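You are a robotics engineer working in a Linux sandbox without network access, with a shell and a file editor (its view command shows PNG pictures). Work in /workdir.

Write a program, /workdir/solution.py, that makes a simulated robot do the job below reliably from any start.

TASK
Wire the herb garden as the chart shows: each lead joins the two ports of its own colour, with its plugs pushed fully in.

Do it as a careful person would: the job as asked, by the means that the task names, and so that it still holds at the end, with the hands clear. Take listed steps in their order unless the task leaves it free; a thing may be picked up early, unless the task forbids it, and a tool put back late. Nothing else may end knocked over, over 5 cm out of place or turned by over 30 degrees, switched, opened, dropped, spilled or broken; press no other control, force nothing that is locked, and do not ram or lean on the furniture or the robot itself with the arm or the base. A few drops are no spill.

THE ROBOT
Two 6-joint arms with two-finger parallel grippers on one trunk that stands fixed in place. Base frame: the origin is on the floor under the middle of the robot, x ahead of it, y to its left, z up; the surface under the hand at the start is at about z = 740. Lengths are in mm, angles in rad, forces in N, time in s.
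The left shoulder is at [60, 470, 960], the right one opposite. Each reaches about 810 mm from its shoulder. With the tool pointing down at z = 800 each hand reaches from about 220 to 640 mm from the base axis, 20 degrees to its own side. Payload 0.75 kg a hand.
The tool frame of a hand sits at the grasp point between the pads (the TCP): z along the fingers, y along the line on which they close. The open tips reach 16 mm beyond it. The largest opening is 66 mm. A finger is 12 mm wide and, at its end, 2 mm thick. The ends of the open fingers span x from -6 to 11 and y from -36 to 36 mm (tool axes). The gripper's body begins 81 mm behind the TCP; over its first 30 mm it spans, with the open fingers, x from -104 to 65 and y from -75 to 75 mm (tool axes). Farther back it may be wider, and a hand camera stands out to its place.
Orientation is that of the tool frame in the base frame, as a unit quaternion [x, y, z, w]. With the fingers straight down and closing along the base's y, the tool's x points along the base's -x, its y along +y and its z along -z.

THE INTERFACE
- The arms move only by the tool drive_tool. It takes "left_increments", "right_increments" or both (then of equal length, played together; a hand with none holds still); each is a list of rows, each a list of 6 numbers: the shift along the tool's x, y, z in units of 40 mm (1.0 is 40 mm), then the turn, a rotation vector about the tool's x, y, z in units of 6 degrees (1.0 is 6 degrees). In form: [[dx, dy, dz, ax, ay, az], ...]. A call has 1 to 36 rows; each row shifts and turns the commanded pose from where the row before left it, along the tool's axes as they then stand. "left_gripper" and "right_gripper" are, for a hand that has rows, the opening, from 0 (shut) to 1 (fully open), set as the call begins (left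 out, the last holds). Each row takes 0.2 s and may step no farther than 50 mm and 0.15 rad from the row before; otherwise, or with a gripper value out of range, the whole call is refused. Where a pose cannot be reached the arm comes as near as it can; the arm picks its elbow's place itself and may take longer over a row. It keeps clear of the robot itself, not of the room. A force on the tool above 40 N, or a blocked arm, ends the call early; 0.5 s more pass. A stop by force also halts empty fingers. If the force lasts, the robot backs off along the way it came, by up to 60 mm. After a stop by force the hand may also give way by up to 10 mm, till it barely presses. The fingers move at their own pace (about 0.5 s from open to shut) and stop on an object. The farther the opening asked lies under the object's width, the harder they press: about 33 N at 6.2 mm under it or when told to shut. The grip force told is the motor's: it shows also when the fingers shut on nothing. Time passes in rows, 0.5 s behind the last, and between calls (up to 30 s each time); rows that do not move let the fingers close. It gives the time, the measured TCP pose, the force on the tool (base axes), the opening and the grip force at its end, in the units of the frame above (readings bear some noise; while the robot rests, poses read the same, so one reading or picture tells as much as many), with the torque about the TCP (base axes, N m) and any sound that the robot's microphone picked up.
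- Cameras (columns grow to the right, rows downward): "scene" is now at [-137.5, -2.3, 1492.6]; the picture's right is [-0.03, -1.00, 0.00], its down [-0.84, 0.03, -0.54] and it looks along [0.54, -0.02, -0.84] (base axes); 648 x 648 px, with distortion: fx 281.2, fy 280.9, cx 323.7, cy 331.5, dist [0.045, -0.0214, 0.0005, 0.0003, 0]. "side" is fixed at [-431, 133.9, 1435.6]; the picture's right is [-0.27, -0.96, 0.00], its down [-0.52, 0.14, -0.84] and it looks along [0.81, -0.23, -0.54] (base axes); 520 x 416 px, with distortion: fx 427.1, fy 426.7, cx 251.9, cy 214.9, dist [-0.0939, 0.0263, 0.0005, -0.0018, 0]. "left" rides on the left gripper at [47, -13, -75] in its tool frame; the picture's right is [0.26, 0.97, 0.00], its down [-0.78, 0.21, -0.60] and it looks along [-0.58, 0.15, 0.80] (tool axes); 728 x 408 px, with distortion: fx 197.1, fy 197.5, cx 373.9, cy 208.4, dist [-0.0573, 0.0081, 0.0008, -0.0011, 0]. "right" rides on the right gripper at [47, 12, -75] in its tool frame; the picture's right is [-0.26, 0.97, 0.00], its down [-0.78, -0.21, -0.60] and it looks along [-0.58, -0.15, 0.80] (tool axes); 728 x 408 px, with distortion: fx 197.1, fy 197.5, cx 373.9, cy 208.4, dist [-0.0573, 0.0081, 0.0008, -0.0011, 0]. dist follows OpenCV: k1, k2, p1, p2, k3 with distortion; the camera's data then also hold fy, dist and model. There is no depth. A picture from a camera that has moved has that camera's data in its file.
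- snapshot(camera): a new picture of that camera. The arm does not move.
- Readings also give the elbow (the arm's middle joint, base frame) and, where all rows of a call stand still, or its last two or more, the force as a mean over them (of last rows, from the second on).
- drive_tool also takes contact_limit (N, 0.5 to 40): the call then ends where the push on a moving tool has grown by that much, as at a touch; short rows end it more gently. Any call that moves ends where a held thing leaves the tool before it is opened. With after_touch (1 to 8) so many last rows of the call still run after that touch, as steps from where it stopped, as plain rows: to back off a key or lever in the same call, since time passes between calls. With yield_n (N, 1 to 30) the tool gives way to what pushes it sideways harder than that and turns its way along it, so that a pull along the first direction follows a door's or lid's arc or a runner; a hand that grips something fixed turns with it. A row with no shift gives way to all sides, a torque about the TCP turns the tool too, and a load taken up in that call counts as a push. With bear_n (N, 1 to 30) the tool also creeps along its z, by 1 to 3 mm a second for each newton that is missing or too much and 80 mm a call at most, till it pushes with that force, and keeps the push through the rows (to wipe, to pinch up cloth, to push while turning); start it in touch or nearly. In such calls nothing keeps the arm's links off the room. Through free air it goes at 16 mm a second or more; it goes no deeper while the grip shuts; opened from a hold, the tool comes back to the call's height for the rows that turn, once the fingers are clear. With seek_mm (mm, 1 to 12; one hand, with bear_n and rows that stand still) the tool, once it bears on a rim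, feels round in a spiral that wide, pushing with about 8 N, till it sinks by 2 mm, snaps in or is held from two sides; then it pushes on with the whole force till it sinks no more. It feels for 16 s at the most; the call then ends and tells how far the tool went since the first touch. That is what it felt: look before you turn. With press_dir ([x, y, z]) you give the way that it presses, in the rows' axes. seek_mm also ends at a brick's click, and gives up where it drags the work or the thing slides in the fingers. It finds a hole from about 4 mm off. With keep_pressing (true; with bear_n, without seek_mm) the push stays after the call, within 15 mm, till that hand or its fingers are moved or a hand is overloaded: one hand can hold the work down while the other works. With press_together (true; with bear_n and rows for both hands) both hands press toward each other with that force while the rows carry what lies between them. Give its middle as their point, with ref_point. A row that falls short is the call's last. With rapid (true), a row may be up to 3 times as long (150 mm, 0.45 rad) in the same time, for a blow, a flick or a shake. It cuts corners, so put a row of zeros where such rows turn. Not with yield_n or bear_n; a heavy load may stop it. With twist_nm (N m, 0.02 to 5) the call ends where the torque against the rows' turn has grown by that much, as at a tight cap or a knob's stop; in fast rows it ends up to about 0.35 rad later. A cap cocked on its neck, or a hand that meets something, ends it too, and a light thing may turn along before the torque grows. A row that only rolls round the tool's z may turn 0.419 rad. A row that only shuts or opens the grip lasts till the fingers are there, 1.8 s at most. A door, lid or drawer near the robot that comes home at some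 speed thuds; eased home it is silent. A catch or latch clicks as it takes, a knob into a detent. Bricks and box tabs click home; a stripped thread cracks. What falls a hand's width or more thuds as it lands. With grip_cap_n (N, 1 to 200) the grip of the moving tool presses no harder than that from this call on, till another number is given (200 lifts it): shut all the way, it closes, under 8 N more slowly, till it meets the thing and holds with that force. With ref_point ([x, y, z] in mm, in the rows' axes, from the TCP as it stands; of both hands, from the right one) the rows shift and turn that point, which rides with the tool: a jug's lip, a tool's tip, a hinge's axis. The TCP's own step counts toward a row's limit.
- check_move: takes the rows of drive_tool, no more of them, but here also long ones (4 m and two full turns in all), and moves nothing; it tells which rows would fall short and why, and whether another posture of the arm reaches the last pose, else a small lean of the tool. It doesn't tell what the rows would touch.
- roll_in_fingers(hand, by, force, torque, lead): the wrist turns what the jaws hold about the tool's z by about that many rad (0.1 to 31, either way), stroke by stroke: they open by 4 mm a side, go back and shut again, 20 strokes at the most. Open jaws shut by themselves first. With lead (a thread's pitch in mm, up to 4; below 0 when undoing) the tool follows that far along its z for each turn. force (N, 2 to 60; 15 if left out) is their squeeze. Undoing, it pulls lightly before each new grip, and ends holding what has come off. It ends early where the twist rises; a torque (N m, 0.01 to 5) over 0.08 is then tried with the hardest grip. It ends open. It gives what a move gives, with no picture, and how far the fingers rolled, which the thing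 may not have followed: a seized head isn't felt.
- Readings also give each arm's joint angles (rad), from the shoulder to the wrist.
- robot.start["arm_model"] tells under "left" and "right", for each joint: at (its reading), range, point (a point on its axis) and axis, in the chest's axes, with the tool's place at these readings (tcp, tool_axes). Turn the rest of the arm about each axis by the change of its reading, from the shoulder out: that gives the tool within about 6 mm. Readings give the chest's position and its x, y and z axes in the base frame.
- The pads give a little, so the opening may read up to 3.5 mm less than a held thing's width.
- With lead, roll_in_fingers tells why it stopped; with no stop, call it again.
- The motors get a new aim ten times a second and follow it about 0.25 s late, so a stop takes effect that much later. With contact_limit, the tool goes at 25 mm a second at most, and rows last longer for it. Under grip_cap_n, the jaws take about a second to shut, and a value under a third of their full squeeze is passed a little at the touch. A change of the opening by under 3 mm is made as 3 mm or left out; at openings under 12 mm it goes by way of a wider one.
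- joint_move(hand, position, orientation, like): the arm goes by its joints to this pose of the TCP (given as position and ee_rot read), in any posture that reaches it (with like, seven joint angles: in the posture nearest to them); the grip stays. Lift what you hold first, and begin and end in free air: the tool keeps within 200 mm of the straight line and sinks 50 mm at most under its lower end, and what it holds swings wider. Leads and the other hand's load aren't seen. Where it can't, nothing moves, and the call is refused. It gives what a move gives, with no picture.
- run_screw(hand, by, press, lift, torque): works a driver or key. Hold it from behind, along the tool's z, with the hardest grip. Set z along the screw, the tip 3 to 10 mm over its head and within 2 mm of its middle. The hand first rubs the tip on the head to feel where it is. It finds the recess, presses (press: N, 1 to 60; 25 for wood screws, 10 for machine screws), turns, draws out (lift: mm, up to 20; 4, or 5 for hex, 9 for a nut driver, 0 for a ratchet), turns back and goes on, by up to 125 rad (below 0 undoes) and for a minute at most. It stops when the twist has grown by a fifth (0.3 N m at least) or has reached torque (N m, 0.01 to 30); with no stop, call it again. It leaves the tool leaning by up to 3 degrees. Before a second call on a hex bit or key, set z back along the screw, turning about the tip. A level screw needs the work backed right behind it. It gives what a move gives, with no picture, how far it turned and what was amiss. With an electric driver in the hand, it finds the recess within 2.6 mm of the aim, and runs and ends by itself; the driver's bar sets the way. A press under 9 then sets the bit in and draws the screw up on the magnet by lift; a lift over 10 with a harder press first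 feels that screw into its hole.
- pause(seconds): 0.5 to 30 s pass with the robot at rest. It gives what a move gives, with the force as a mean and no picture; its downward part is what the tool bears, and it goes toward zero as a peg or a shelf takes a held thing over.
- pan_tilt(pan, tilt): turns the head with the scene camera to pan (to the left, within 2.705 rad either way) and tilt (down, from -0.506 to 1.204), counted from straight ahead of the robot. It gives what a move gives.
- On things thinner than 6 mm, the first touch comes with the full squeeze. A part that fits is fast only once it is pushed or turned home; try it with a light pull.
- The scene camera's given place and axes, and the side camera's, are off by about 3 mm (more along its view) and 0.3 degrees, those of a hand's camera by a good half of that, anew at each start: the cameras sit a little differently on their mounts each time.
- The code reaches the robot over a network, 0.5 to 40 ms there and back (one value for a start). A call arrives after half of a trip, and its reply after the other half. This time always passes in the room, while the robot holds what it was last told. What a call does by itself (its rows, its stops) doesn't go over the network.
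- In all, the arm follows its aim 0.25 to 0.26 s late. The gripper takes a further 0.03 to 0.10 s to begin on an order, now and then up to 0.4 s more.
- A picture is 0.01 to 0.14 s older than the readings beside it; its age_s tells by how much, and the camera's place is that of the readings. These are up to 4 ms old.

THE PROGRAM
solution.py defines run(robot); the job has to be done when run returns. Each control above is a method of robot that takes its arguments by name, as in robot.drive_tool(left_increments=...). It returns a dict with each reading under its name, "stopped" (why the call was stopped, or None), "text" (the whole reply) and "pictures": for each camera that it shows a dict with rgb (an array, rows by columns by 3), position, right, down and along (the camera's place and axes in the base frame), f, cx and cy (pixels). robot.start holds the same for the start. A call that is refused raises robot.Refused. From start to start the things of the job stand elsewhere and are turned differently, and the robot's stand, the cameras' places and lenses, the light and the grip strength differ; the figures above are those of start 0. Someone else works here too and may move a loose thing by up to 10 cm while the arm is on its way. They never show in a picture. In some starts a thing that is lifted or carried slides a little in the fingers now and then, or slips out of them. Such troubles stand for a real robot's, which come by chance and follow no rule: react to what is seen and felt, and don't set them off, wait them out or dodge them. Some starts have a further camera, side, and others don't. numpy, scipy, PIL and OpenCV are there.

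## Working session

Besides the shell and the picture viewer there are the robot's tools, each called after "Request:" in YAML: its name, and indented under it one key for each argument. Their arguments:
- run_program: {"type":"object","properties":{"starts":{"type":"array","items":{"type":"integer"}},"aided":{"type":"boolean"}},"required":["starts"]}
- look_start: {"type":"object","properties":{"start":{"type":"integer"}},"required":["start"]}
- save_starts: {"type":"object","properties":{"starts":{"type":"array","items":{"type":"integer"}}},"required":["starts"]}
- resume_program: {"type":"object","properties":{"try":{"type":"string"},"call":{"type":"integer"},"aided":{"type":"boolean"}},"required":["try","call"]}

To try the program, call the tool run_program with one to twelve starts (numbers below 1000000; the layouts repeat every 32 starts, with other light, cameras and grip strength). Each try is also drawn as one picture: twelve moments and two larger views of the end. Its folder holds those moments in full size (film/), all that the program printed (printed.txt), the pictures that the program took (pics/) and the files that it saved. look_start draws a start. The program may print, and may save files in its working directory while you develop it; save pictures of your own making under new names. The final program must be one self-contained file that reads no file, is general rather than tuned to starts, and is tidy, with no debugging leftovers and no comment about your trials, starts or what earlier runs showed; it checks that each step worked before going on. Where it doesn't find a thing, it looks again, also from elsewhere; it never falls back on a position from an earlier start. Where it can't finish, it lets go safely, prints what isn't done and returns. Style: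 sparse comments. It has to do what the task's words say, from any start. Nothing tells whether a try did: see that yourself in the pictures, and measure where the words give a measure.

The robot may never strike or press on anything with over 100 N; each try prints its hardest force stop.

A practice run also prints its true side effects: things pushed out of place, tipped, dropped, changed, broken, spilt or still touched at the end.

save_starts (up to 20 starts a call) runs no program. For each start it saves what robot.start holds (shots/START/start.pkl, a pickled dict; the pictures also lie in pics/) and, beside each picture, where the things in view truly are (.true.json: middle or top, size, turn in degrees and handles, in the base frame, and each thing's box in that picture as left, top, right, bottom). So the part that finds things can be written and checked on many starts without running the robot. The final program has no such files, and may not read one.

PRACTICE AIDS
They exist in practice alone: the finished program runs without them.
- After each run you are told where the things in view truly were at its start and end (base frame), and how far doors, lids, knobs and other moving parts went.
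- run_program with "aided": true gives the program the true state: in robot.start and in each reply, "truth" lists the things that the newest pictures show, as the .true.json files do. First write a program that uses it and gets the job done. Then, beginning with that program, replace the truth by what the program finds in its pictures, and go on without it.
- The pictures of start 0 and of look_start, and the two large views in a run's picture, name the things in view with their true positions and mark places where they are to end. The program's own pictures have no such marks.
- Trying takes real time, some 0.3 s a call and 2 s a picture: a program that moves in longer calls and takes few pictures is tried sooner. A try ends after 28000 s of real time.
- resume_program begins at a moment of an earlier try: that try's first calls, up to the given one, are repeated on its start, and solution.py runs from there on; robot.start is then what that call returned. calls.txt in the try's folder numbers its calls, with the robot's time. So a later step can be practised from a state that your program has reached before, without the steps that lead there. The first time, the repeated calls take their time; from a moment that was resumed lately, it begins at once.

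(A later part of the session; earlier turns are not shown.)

View /workdir/dev/v.png

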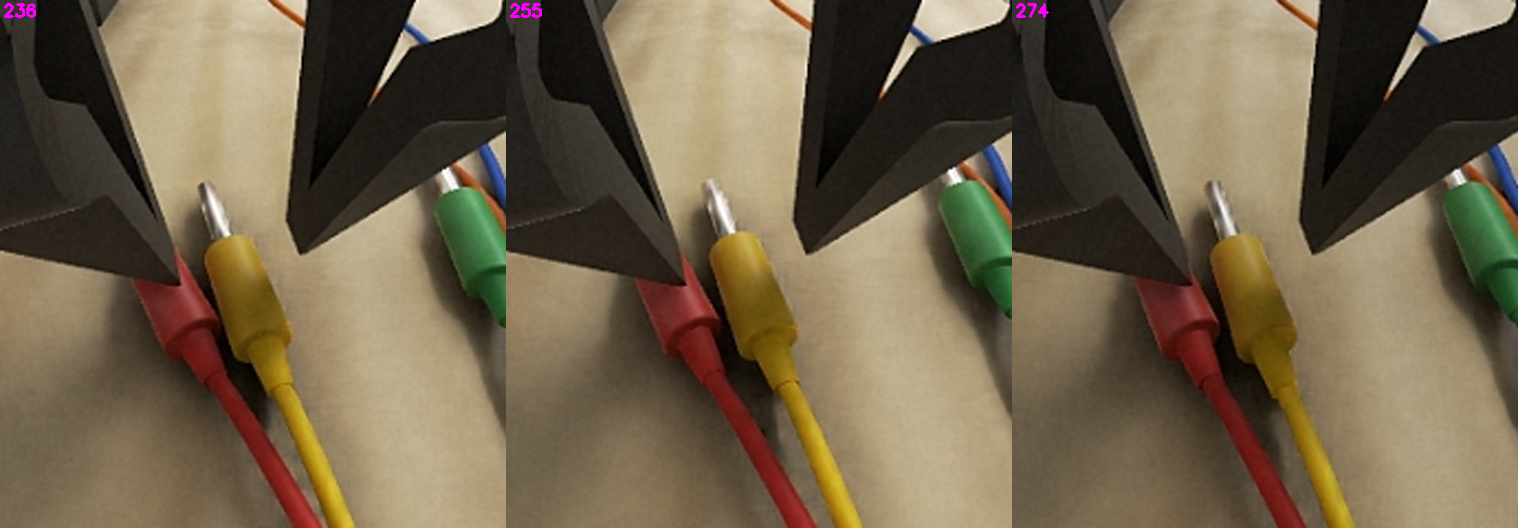

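```bash
cd /workdir/src; wc -l *.py; cat mk; cat head.py; cat arm.py
```

```text
    22 a1.py
     8 a10.py
    27 a11.py
     9 a12.py
     8 a13.py
    16 a14.py
    16 a15.py
     8 a2.py
    16 a3.py
    13 a4.py
    36 a5.py
    13 a6.py
    20 a7.py
    23 a8.py
    35 a9.py
   197 arm.py
   197 arm_019.py
     7 build.py
    26 d1.py
    17 d10.py
    17 d11.py
    15 d12.py
    17 d13.py
     8 d2.py
    11 d3.py
    32 d4.py
    16 d5.py
    39 d6.py
    36 d7.py
    30 d8.py
    21 d9.py
    25 dbg.py
     9 env.py
    52 head.py
    48 head_019.py
   565 job.py
   424 job_017.py
   534 job_019.py
    10 logs.py
    16 p1.py
     6 p2.py
     7 p3.py
    21 p4.py
    21 p5.py
    17 p6.py
   230 plan.py
   209 plan_017.py
   229 plan_019.py
    11 q1.py
     9 q2.py
    11 q3.py
    10 s1.py
    18 t1.py
    15 t10.py
    13 t11.py
     7 t2.py
    17 t3.py
    21 t4.py
    22 t5.py
     8 t6.py
    16 t7.py
    36 t8.py
    19 t9.py
    14 v.py
   428 vis.py
   375 vis_017.py
   422 vis_019.py
    28 x1.py
    21 x2.py
  4900 total
cd /workdir/src; python3 build.py head.py vis.py arm.py plan.py job.py "$@"; python3 -m py_compile ../solution.py
"""Wires the herb garden: each lead goes between the two ports of its own colour.

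Lengths are in mm. The devices stand in a row along y with their ports facing the robot.
"""
import copy
import itertools
from dataclasses import dataclass, replace

import cv2
import numpy as np
from scipy import ndimage
from scipy.optimize import least_squares, linear_sum_assignment
from scipy.spatial.transform import Rotation

TABLE_Z = 740.0
PORT_Z = TABLE_Z + 42
RING_R = 10.4
BODY_R, BODY_HALF, PIN_LENGTH = 7.0, 14.0, 30.0
TIP = BODY_HALF + PIN_LENGTH
X, Y, Z = np.eye(3)
norm = np.linalg.norm


def unit(v):
    return v / norm(v, axis=-1, keepdims=True)


def turn(vector):
    return cv2.Rodrigues(np.asarray(vector, float))[0]


def turn_vector(R):
    return Rotation.from_matrix(R).as_rotvec()


def wrap(angle):
    return np.angle(np.exp(1j * angle))


def heading(yaw):
    return np.stack([np.cos(yaw), np.sin(yaw), 0 * yaw], -1)


def orient(yaw, tilt, roll=0.0):
    """Tool axes for a level plug pointing along yaw: the fingers lean by tilt toward
    its pin and are rolled round it."""
    return turn(Z * yaw) @ turn(X * roll) @ turn(Y * (np.pi - tilt))


def grid(xs, ys, zs):
    return np.stack(np.broadcast_arrays(xs, ys, zs), -1).astype(float)


# ---------------------------------------------------------------- arms

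JOINT_LOW = np.array([-2.9, -1.7, 0.45, -2.9, 0.05, -2.9])
JOINT_HIGH = np.array([2.9, 1.19, 3.0, 2.9, 2.1, 2.9])
COMPLIANCE = np.array([5.2, 3.6, 3.0, 10, 5, 10]) * 1e-6  # rad per N mm
FULL_OPENING = 66.0


class Arm:
    """One arm, with its kinematics and the pose that it was last told.

    skew turns the hand's axes as they are read into the true ones.
    """

    def __init__(self, robot, name):
        self.robot, self.name = robot, name
        model = robot.start['arm_model'][name]
        points = np.array(model['point'])
        upper, fore, hand = points[3] - points[1], points[5] - points[3], model['tcp'] - points[5]
        self.shoulder = robot.start['chest position'] + points[1]
        self.links = norm(upper), norm(fore), norm(hand)
        self.crank = model['at'][3] - np.arccos(unit(upper) @ unit(fore))
        self.sense, self.learnt = np.zeros(6), np.zeros((2, 6))
        self.skew, self.snapped = np.eye(3), False
        self.read(robot.start)
        self.aim = self.p, self.R

    def fk(self, q):
        waist = turn(Z * q[0])
        fore = waist @ turn(Y * (q[1] + q[2]))
        R = fore @ turn(Z * q[3]) @ turn(Y * q[4]) @ turn(Z * q[5])
        upper = waist @ turn(Y * (q[1] + self.crank))
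        return self.shoulder + np.c_[upper[:, 2], fore[:, 2], R[:, 2]] @ self.links, self.skew @ R

    def ik(self, p, R):
        (upper, fore, hand), R = self.links, self.skew.T @ R
        w = p - hand * R[:, 2] - self.shoulder
        bend = np.arccos(np.clip((w @ w - upper ** 2 - fore ** 2) / (2 * upper * fore), -1, 1))
        lean = (np.arctan2(np.hypot(w[0], w[1]), w[2])
                - np.arctan2(fore * np.sin(bend), upper + fore * np.cos(bend)))
        waist = np.arctan2(w[1], w[0])
        M = (turn(Z * waist) @ turn(Y * (lean + bend))).T @ R
        return np.array([waist, lean - self.crank, bend + self.crank, np.arctan2(M[1, 2], M[0, 2]),
                         np.arccos(np.clip(M[2, 2], -1, 1)), np.arctan2(M[2, 1], -M[2, 0])])

    def read(self, reply):
        self.p = np.array(reply[self.name + '_position'], float)
        self.R = self.skew @ Rotation.from_quat(reply[self.name + '_ee_rot']).as_matrix()
        self.q = self.ik(self.p, self.R)
        self.joints = list(reply[self.name + '_joint angles'])
        self.force = np.array(reply[self.name + '_force'], float)
        self.opening = reply[self.name + '_opening']
        self.snapped |= 'snap' in str(reply.get('heard'))
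        self.reply = reply  #D

    def correct(self, rotation):
        self.skew, self.R = rotation @ self.skew, rotation @ self.R

    def jacobian(self, q, point):
        """How a point, given in tool axes, moves with each joint."""
        places = [p + R @ point for p, R in map(self.fk, q + 1e-4 * np.eye(7, 6))]
        return (np.array(places[:6]) - places[6]).T / 1e-4

    def lead(self, q):
        """How far each joint's aim must lie from q to make up for its sag and friction."""
        fore = np.sin(q[1] + q[2])
        hand = self.fk(q)[1][:, 2] @ heading(q[0])
        weight = 0.6 * np.sin(q[1] + self.crank) + 0.4 * fore + 0.15 * hand
        sag = np.array([0, -3 - 29.5 * weight, -0.5 - 6.3 * fore, 0, 1 - 4 * hand, 0])
        friction = np.array([3.5, 12 + 11.5 * weight, 7.5, 4, 4.5, 3])
        back, forth = self.learnt
        return (sag + self.sense * friction) / 1e3 + (forth + back + self.sense * (forth - back)) / 2

    def send(self, poses, still=0, opening=None):
        """Commands these poses in turn. False if the move was cut short."""
        rows = []
        for p, R in poses:
            (p0, R0), R = self.aim, self.skew.T @ R
            spin = turn_vector(R0.T @ R)
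            n = int(max(norm(p - p0) / 48, norm(spin) / 0.145)) + 1
            for k in range(n):
                shift = (R0 @ turn(spin * k / n)).T @ (p - p0) / n
                rows.append([*(shift / 40), *(np.degrees(spin / n) / 6)])
            self.aim = p, R
        rows += [[0.0] * 6] * still
        options = {} if opening is None else {self.name + '_gripper': opening / FULL_OPENING}
        for i in range(0, len(rows), 36):
            reply = self.robot.drive_tool(**{self.name + '_increments': rows[i:i + 36]}, **options)
            self.read(reply)
            if reply['stopped'] or 'out of reach' in reply['text']:
                note('   CUT', self.name, reply['stopped'], [l for l in reply['text'].split('\n') if 'reach' in l])  #D
                self.resync()
                return False
        return True

    def follow(self, path, loads=0.0, learn=False, **options):
        """Follows joint positions. With learn, what the big joints fall short by corrects later leads."""
        before, run, poses = self.q, np.zeros(6), []
        for q, load in zip(path, np.broadcast_to(loads, (len(path), 6))):
            sense = np.where(abs(q - before) > 3e-4, np.sign(q - before), self.sense)
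            run = run * (sense == self.sense) + abs(q - before)
            before, self.sense = q, sense
            poses.append(self.fk(q + self.lead(q) + load))
        if not self.send(poses, **options):
            return False
        if learn:
            for joint in np.flatnonzero(run[:3] > 0.012):
                short = np.clip(path[-1][joint] - self.q[joint], -0.012, 0.012)
                self.learnt[int(self.sense[joint] > 0), joint] += 0.3 * short
            note('        track', self.p - self.fk(path[-1])[0], self.learnt[:, :3].ravel() * 1e3, self.force)  #D
        return True

    def line(self, p, R, step=20.0, learn=True, **options):
        spin = turn_vector(R @ self.R.T)
        n = int(max(norm(p - self.p) / step, norm(spin) / 0.1)) + 1
        return self.follow([self.ik(self.p + t * (p - self.p), turn(spin * t) @ self.R)
                            for t in np.arange(1, n + 1) / n], learn=learn, **options)

    def travel(self, p, R, **options):
        """A long move: the wrist joints turn evenly while the hand keeps to the straight line."""
        goal = self.ik(p, R)
        n = int(max(norm(p - self.p) / 38, abs(goal - self.q).max() / 0.09)) + 1
        path = []
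        for t in np.arange(1, n + 1) / n:
            q, place = self.q + t * (goal - self.q), self.p + t * (p - self.p)
            for _ in range(4):
                J = self.jacobian(q, np.zeros(3))[:, :3]
                q[:3] += np.linalg.solve(J.T @ J + 900 * np.eye(3), J.T @ (place - self.fk(q)[0]))
                q[:3] = np.clip(q[:3], np.minimum(JOINT_LOW, goal)[:3], np.maximum(JOINT_HIGH, goal)[:3])
            path.append(q)
        return self.follow(path, **options)

    def strain(self, p, R):
        """Zero for an easy posture, more near the limits, infinite out of reach or with the wrist wound up."""
        q = self.ik(p, R)
        wrist, yaw = p - self.links[2] * R[:, 2] - self.shoulder, q[0] - q[3] - q[5]
        if (q < JOINT_LOW).any() or (q > JOINT_HIGH).any() or np.hypot(*wrist[:2]) < 100 or abs(yaw) > 2.9:
            return np.inf
        return 30 * max(q[1] - 1.05, 0) + 40 * max(0.35 - q[4], 0)

    def extension(self, p, R):
        return norm(p - self.links[2] * R[:, 2] - self.shoulder)

    def reaches(self, p, R):
        p0, R0 = self.aim
        row = [*(R0.T @ (p - p0) / 40), *(np.degrees(turn_vector(R0.T @ self.skew.T @ R)) / 6)]
        return 'short' not in self.robot.check_move(**{self.name + '_increments': [row]})['text']

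    def at_ease(self, lift=0.0):
        self.sense = np.array([0, -lift, 0, 0, 0, 0])
        return self.fk(self.q + self.lead(self.q))

    def relax(self, lift=0.0):
        """Takes the load off whatever the hand presses on; lift takes the shoulder's friction off it too."""
        self.send([self.at_ease(lift)])

    def resync(self):
        """Gives the arm a known aim again, where it stands."""
        p, R = self.at_ease()
        p, R = self.aim = p, self.skew.T @ R
        try:
            self.read(self.robot.joint_move(hand=self.name, position=p.tolist(), like=self.joints,
                                            orientation=Rotation.from_matrix(R).as_quat().tolist()))
        except self.robot.Refused as refusal:
            note('   REFUSED', refusal)  #D
            self.aim = self.p, self.skew.T @ self.R

    def grip(self, opening):
        self.send([], still=2, opening=opening)

    def touch_down(self, p, R, up, depth):
        """Goes to p and on against up, till the hand rests on something."""
        lag = None
        for drop in np.arange(0, depth + 1, 3.0):
            if not self.line(p - up * drop, R, 3, learn=False):
                break
            short = (self.p - p) @ up + drop
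            note('        down', drop, short, self.force)  #D
            lag = np.clip(short, -1, 1) if lag is None else lag
            if short - lag > 2.8 or self.force @ up > 15:
                break
        self.relax(0.5)

    def push(self, pivot, R, advance, force, gentle, leans):
        """Goes on from where the hand is, bearing force along x on the pivot and leaning round it.

        While the arm stretches, its friction adds to the force that is read, so it bears no more than gentle then.
        """
        point = self.R.T @ (pivot - self.p)
        path = []
        for k, lean in enumerate(leans, 1):
            axes = turn(lean) @ R
            path.append(self.ik(pivot + advance * k / len(leans) - axes @ point, axes))
        drawing_in = np.diff([q[2] for q in [self.q] + path]) > 0.004
        forces = np.where(drawing_in, force, min(force, gentle))
        return self.follow(path, np.outer(forces, COMPLIANCE * self.jacobian(self.q, point)[0]))
```

```bash
cd /workdir/src; cat plan.py
```

```text
# ---------------------------------------------------------------- planning

TRAVEL_Z = TABLE_Z + 88
CLEAR_OF_FACE = 125.0
PLATFORM_X, PLATFORM_Z = 170.0, 845.0
MARGIN = 5.0
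PAD_X, FINGER_END = 5.0, 20.0
GRIP_AT = -6.0  # along the plug from its body's middle, so that the fingertips keep off the face
NEAR_FACE = 95.0
TILTS = np.radians([30, 25, 37])


@dataclass(eq=False)
class Port:
    colour: str
    place: np.ndarray
    filled: bool = False
    home: bool = False
    snapped: bool = False
    entry: 'Entry' = None
    visits: int = 0


@dataclass(eq=False)
class Plug:
    colour: str
    centre: np.ndarray
    yaw: float
    dip: float = 0.0


@dataclass
class Held:
    """A plug between the fingers, in tool axes."""
    centre: np.ndarray
    pitch: float

    @property
    def tip(self):
        return self.centre + TIP * held_axis(self.pitch)

    def pose(self, mouth, roll):
        """The hand's pose that puts the tip at the mouth, pointing along x."""
        R = orient(0, self.pitch, roll)
        return mouth - R @ self.tip, R


def usual_hold(tilt, along=GRIP_AT):
    return Held([PAD_X, 0, FINGER_END - 4.5] - along * held_axis(tilt), tilt)


@dataclass
class Grasp:
    """With a flip of half a turn the pin points back toward the wrist."""
    arm: Arm
    tilt: float
    roll: float
    along: float = GRIP_AT
    side: float = 0.0
    opening: float = 25.0
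    flip: float = 0.0

    def pose(self, centre, yaw):
        """The hand round a lying plug, with a fingertip on the table."""
        R = orient(yaw + self.flip, self.tilt, self.roll)
        tips = grid(np.array([[-4], [11]]), np.array([-1, 1]) * (self.opening / 2 + 1), FINGER_END)
        depth = ((tips @ R[2]).min() + BODY_R - PAD_X * R[2, 0]) / R[2, 2]
        return centre + self.along * heading(yaw) - R @ [PAD_X, self.side * np.cos(self.flip), depth], R

    def up(self, yaw):
        return turn(Z * (yaw + self.flip)) @ turn(X * self.roll) @ Z


@dataclass
class Entry:
    """A hand and its posture for pushing a plug into a port."""
    cost: float
    arm: Arm
    tilt: float
    roll: float


def slack(plug, place, partner):
    """How much nearer to its lead's other end a plug comes when it is taken to this place."""
    return np.maximum(norm(plug.centre - partner.centre) - norm(place - partner.centre, axis=-1), 0)


def hand_hull(opening):
    """Points on the outside of the fingers, the gripper's body, its cameras and the wrist."""
    points = [(x, side * (opening / 2 + 2 + 33 * min(k, 1)), FINGER_END - 55 * k)
              for k in np.arange(0, 1.6, 0.125) for side in (-1, 1) for x in (-5 - 5 * k, 11 + 4 * k)]
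    for box in (((-20, 20), (-75, 75), (-81, -111)), ((30, 65), (-30, 30), (-62, -100)),
                ((-104,), (-25, 25), (-88, -140)), ((-45, 45), (-45, 45), (-220,))):
        points += itertools.product(*box)
    return np.array(points)


class Planner:
    """Chooses hands and postures, with places as the scene camera sees them."""

    def __init__(self, arms, ports):
        self.arms, self.ports = arms, ports
        self.face = ports[0].place[0]
        self.entries = {}

    def room(self, P, ports):
        """How far these points keep from plugs in those ports."""
        offsets = [P - port.place for port in ports]
        return min((norm(d - np.clip(d[:, :1], -40, 0) * X, axis=1).min() - BODY_R for d in offsets), default=99)

    def clearance(self, p, R, opening):
        P = p + hand_hull(opening) @ R.T
        ahead, height = self.face - P[:, 0], P[:, 2] - TABLE_Z
        gaps = [np.maximum(ahead, height - 65), np.maximum(ahead + 8, height - 165), ahead + 25,
                np.maximum(P[:, 0] - PLATFORM_X, P[:, 2] - PLATFORM_Z)]
        return min(np.min(gaps), self.room(P, [port for port in self.ports if port.filled]))

    def entry(self, arm, port, tilt):
        neighbours = [p for p in self.ports if p.filled and 0 < norm(p.place - port.place) < 70]
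        key = arm, port, round(tilt, 3), *neighbours
        if key not in self.entries:
            best = Entry(np.inf, arm, tilt, 0.0)
            for roll in np.radians([0, 6, -6, 12, -12, 18, -18, 24, -24, 30, -30]):
                p, R = usual_hold(tilt).pose(port.place, roll)
                home = p + X * PIN_LENGTH
                cost = (max(arm.strain(q, R) for q in (p - X * 30, home + X * 12, self.gate(p, R)[0]))
                        + 12 * abs(roll) + 40 * max(abs(roll) - 0.33, 0) + 20 * abs(tilt - TILTS[0])
                        + max(arm.extension(home, R) - 470, 0) ** 2 / 300
                        + 3 * max(4 - self.room(home + hand_hull(20) @ R.T, neighbours), 0))
                if cost < best.cost:
                    best = Entry(cost, arm, tilt, roll)
            self.entries[key] = best
        return self.entries[key]

    def ways_in(self, port):
        """The entries to a port that are nearly as good as the best, best first."""
        ways = sorted((self.entry(arm, port, tilt) for arm in self.arms for tilt in TILTS), key=lambda e: e.cost)
        return [way for way in ways if way.cost < ways[0].cost + 16]

    def gate(self, p, R):
        """A pose from which p is reached in a straight line, and in which the hand may swing freely."""
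        return np.array([min(p[0], self.face - CLEAR_OF_FACE), p[1], max(p[2], TRAVEL_Z)]), R

    def grasp_cost(self, grasp, centre, yaw):
        p, R = grasp.pose(centre, yaw)
        strain = grasp.arm.strain(p, R)
        if not np.isfinite(strain):
            return np.inf
        for q in (p + Y * 10 + X * 6, p - Y * 10 + X * 6, self.gate(p + 60 * grasp.up(yaw), R)[0]):
            if not np.isfinite(grasp.arm.strain(q, R)):
                return np.inf
        gap = self.clearance(p, R, grasp.opening)
        return (0.5 * strain + 22 * abs(grasp.roll) + 0.25 * max(MARGIN + 8 - gap, 0)
                + 100 * max(MARGIN - gap, 0))

    def direct(self, plug, port):
        """The cheapest way from the table straight into the port, as cost, grasp and entry; or None."""
        best, ways = (45, None, None), self.ways_in(port)
        for entry in ways:
            cost = entry.cost - ways[0].cost
            for roll in np.radians([0, 8, -8, 15, -15]) if cost < best[0] else []:
                grasp = Grasp(entry.arm, entry.tilt, roll)
                total = cost + self.grasp_cost(grasp, plug.centre, plug.yaw)
                if total < best[0]:
                    best = total, grasp, entry
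        return best if best[1] else None

    def any_grasp(self, plug):
        """The best grasp that will do for moving a plug on the table."""
        best = 2000, None
        for arm, flip, tilt, roll in itertools.product(self.arms, (0, np.pi), np.radians([15, 0, 30, -15]),
                                                       np.radians([0, 10, -10, 18, -18, 26, -26, 34, -34])):
            grasp = Grasp(arm, tilt, roll, 0.0, opening=25.0 if abs(roll) < 0.4 else 22.0, flip=flip)
            cost = 25 * abs(tilt * roll) + 3 * abs(tilt - 0.3) + 3 * flip
            if cost < best[0]:
                cost += self.grasp_cost(grasp, plug.centre, plug.yaw)
            if cost < best[0]:
                best = cost, grasp
        return best[1]

    def free_spot(self, view, plug, grasp, port, partner, avoid):
        """Where to lay a held plug so that it can be taken well for this port: a Plug, or None.

        A stiff lead that is pushed back toward its loose other end buckles and swings that end about.
        """
        xs = np.arange(max(self.face - 190, PLATFORM_X + 90), self.face - 99, 8.0)
        ys = np.arange(-620, 480, 10.0)
        centres = grid(xs[:, None], ys, TABLE_Z + BODY_R).reshape(-1, 1, 3)
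        yaws = np.radians(np.arange(-112.5, 113, 22.5))
        a = heading(yaws)
        busy = np.max([view.strand(c) * (0.5 if c == plug.colour else 1) for c in TINT], 0)
        cost = 0.0
        for along, side in itertools.product(range(-24, 49, 6), range(-24, 25, 6)):
            weight = 1.0 if abs(along) < 19 and abs(side) < 19 else 0.3 if abs(side) < 13 else 0.05
            cost = cost + weight * view.at(centres + along * a + side * np.cross(Z, a) - 3 * Z, busy)
        cost = 4 * cost + norm(centres - plug.centre, axis=-1) / 60 + 1.5 * (1 - a @ heading(plug.yaw))
        cost += np.maximum(centres[..., 0] - self.face + 140, 0) / 12 + norm(centres - port.place, axis=-1) / 100
        for place in avoid:
            cost[norm(centres[:, 0] - place, axis=-1) < 35] += 20
        for end in (p for p in self.ports if p.colour == plug.colour and p.filled):
            length = max(norm(plug.centre - end.place), norm(port.place - end.place) + 170)
            cost[norm(centres[:, 0] - end.place, axis=-1) > length] = np.inf
        if partner:
            cost += slack(plug, centres, partner) / 25
        cost[:, abs(wrap(yaws + grasp.flip) - wrap(plug.yaw + grasp.flip)) > 2.2] = np.inf
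        stranded = 6 if partner and plug.centre[0] > self.face - NEAR_FACE else 45

        def within(arm, tilt, reach):
            wrist = centres - a * 210 * np.sin(tilt) + Z * 210 * np.cos(tilt)
            return norm(wrist - arm.shoulder, axis=-1) < reach

        cost[~within(grasp.arm, grasp.tilt * np.cos(grasp.flip), 590)] = np.inf
        beyond = ~np.any([within(way.arm, way.tilt, 575) for way in self.ways_in(port)], 0)
        cost += stranded * beyond
        level = replace(grasp, roll=0.0)
        best = np.inf, None
        for k in np.argsort(cost, axis=None)[:600]:
            i, j = np.unravel_index(k, cost.shape)
            if cost[i, j] >= best[0]:
                break
            spot = Plug(plug.colour, centres[i, 0], yaws[j])
            total = cost[i, j] + 0.3 * self.grasp_cost(level, spot.centre, spot.yaw)
            if total < best[0] and not beyond[i, j]:
                onward = self.direct(spot, port)
                total += min(0.5 * onward[0], stranded) if onward else stranded
            if total < best[0]:
                best = total, spot
        note('   spot', best)  #D
        return best[1]
```

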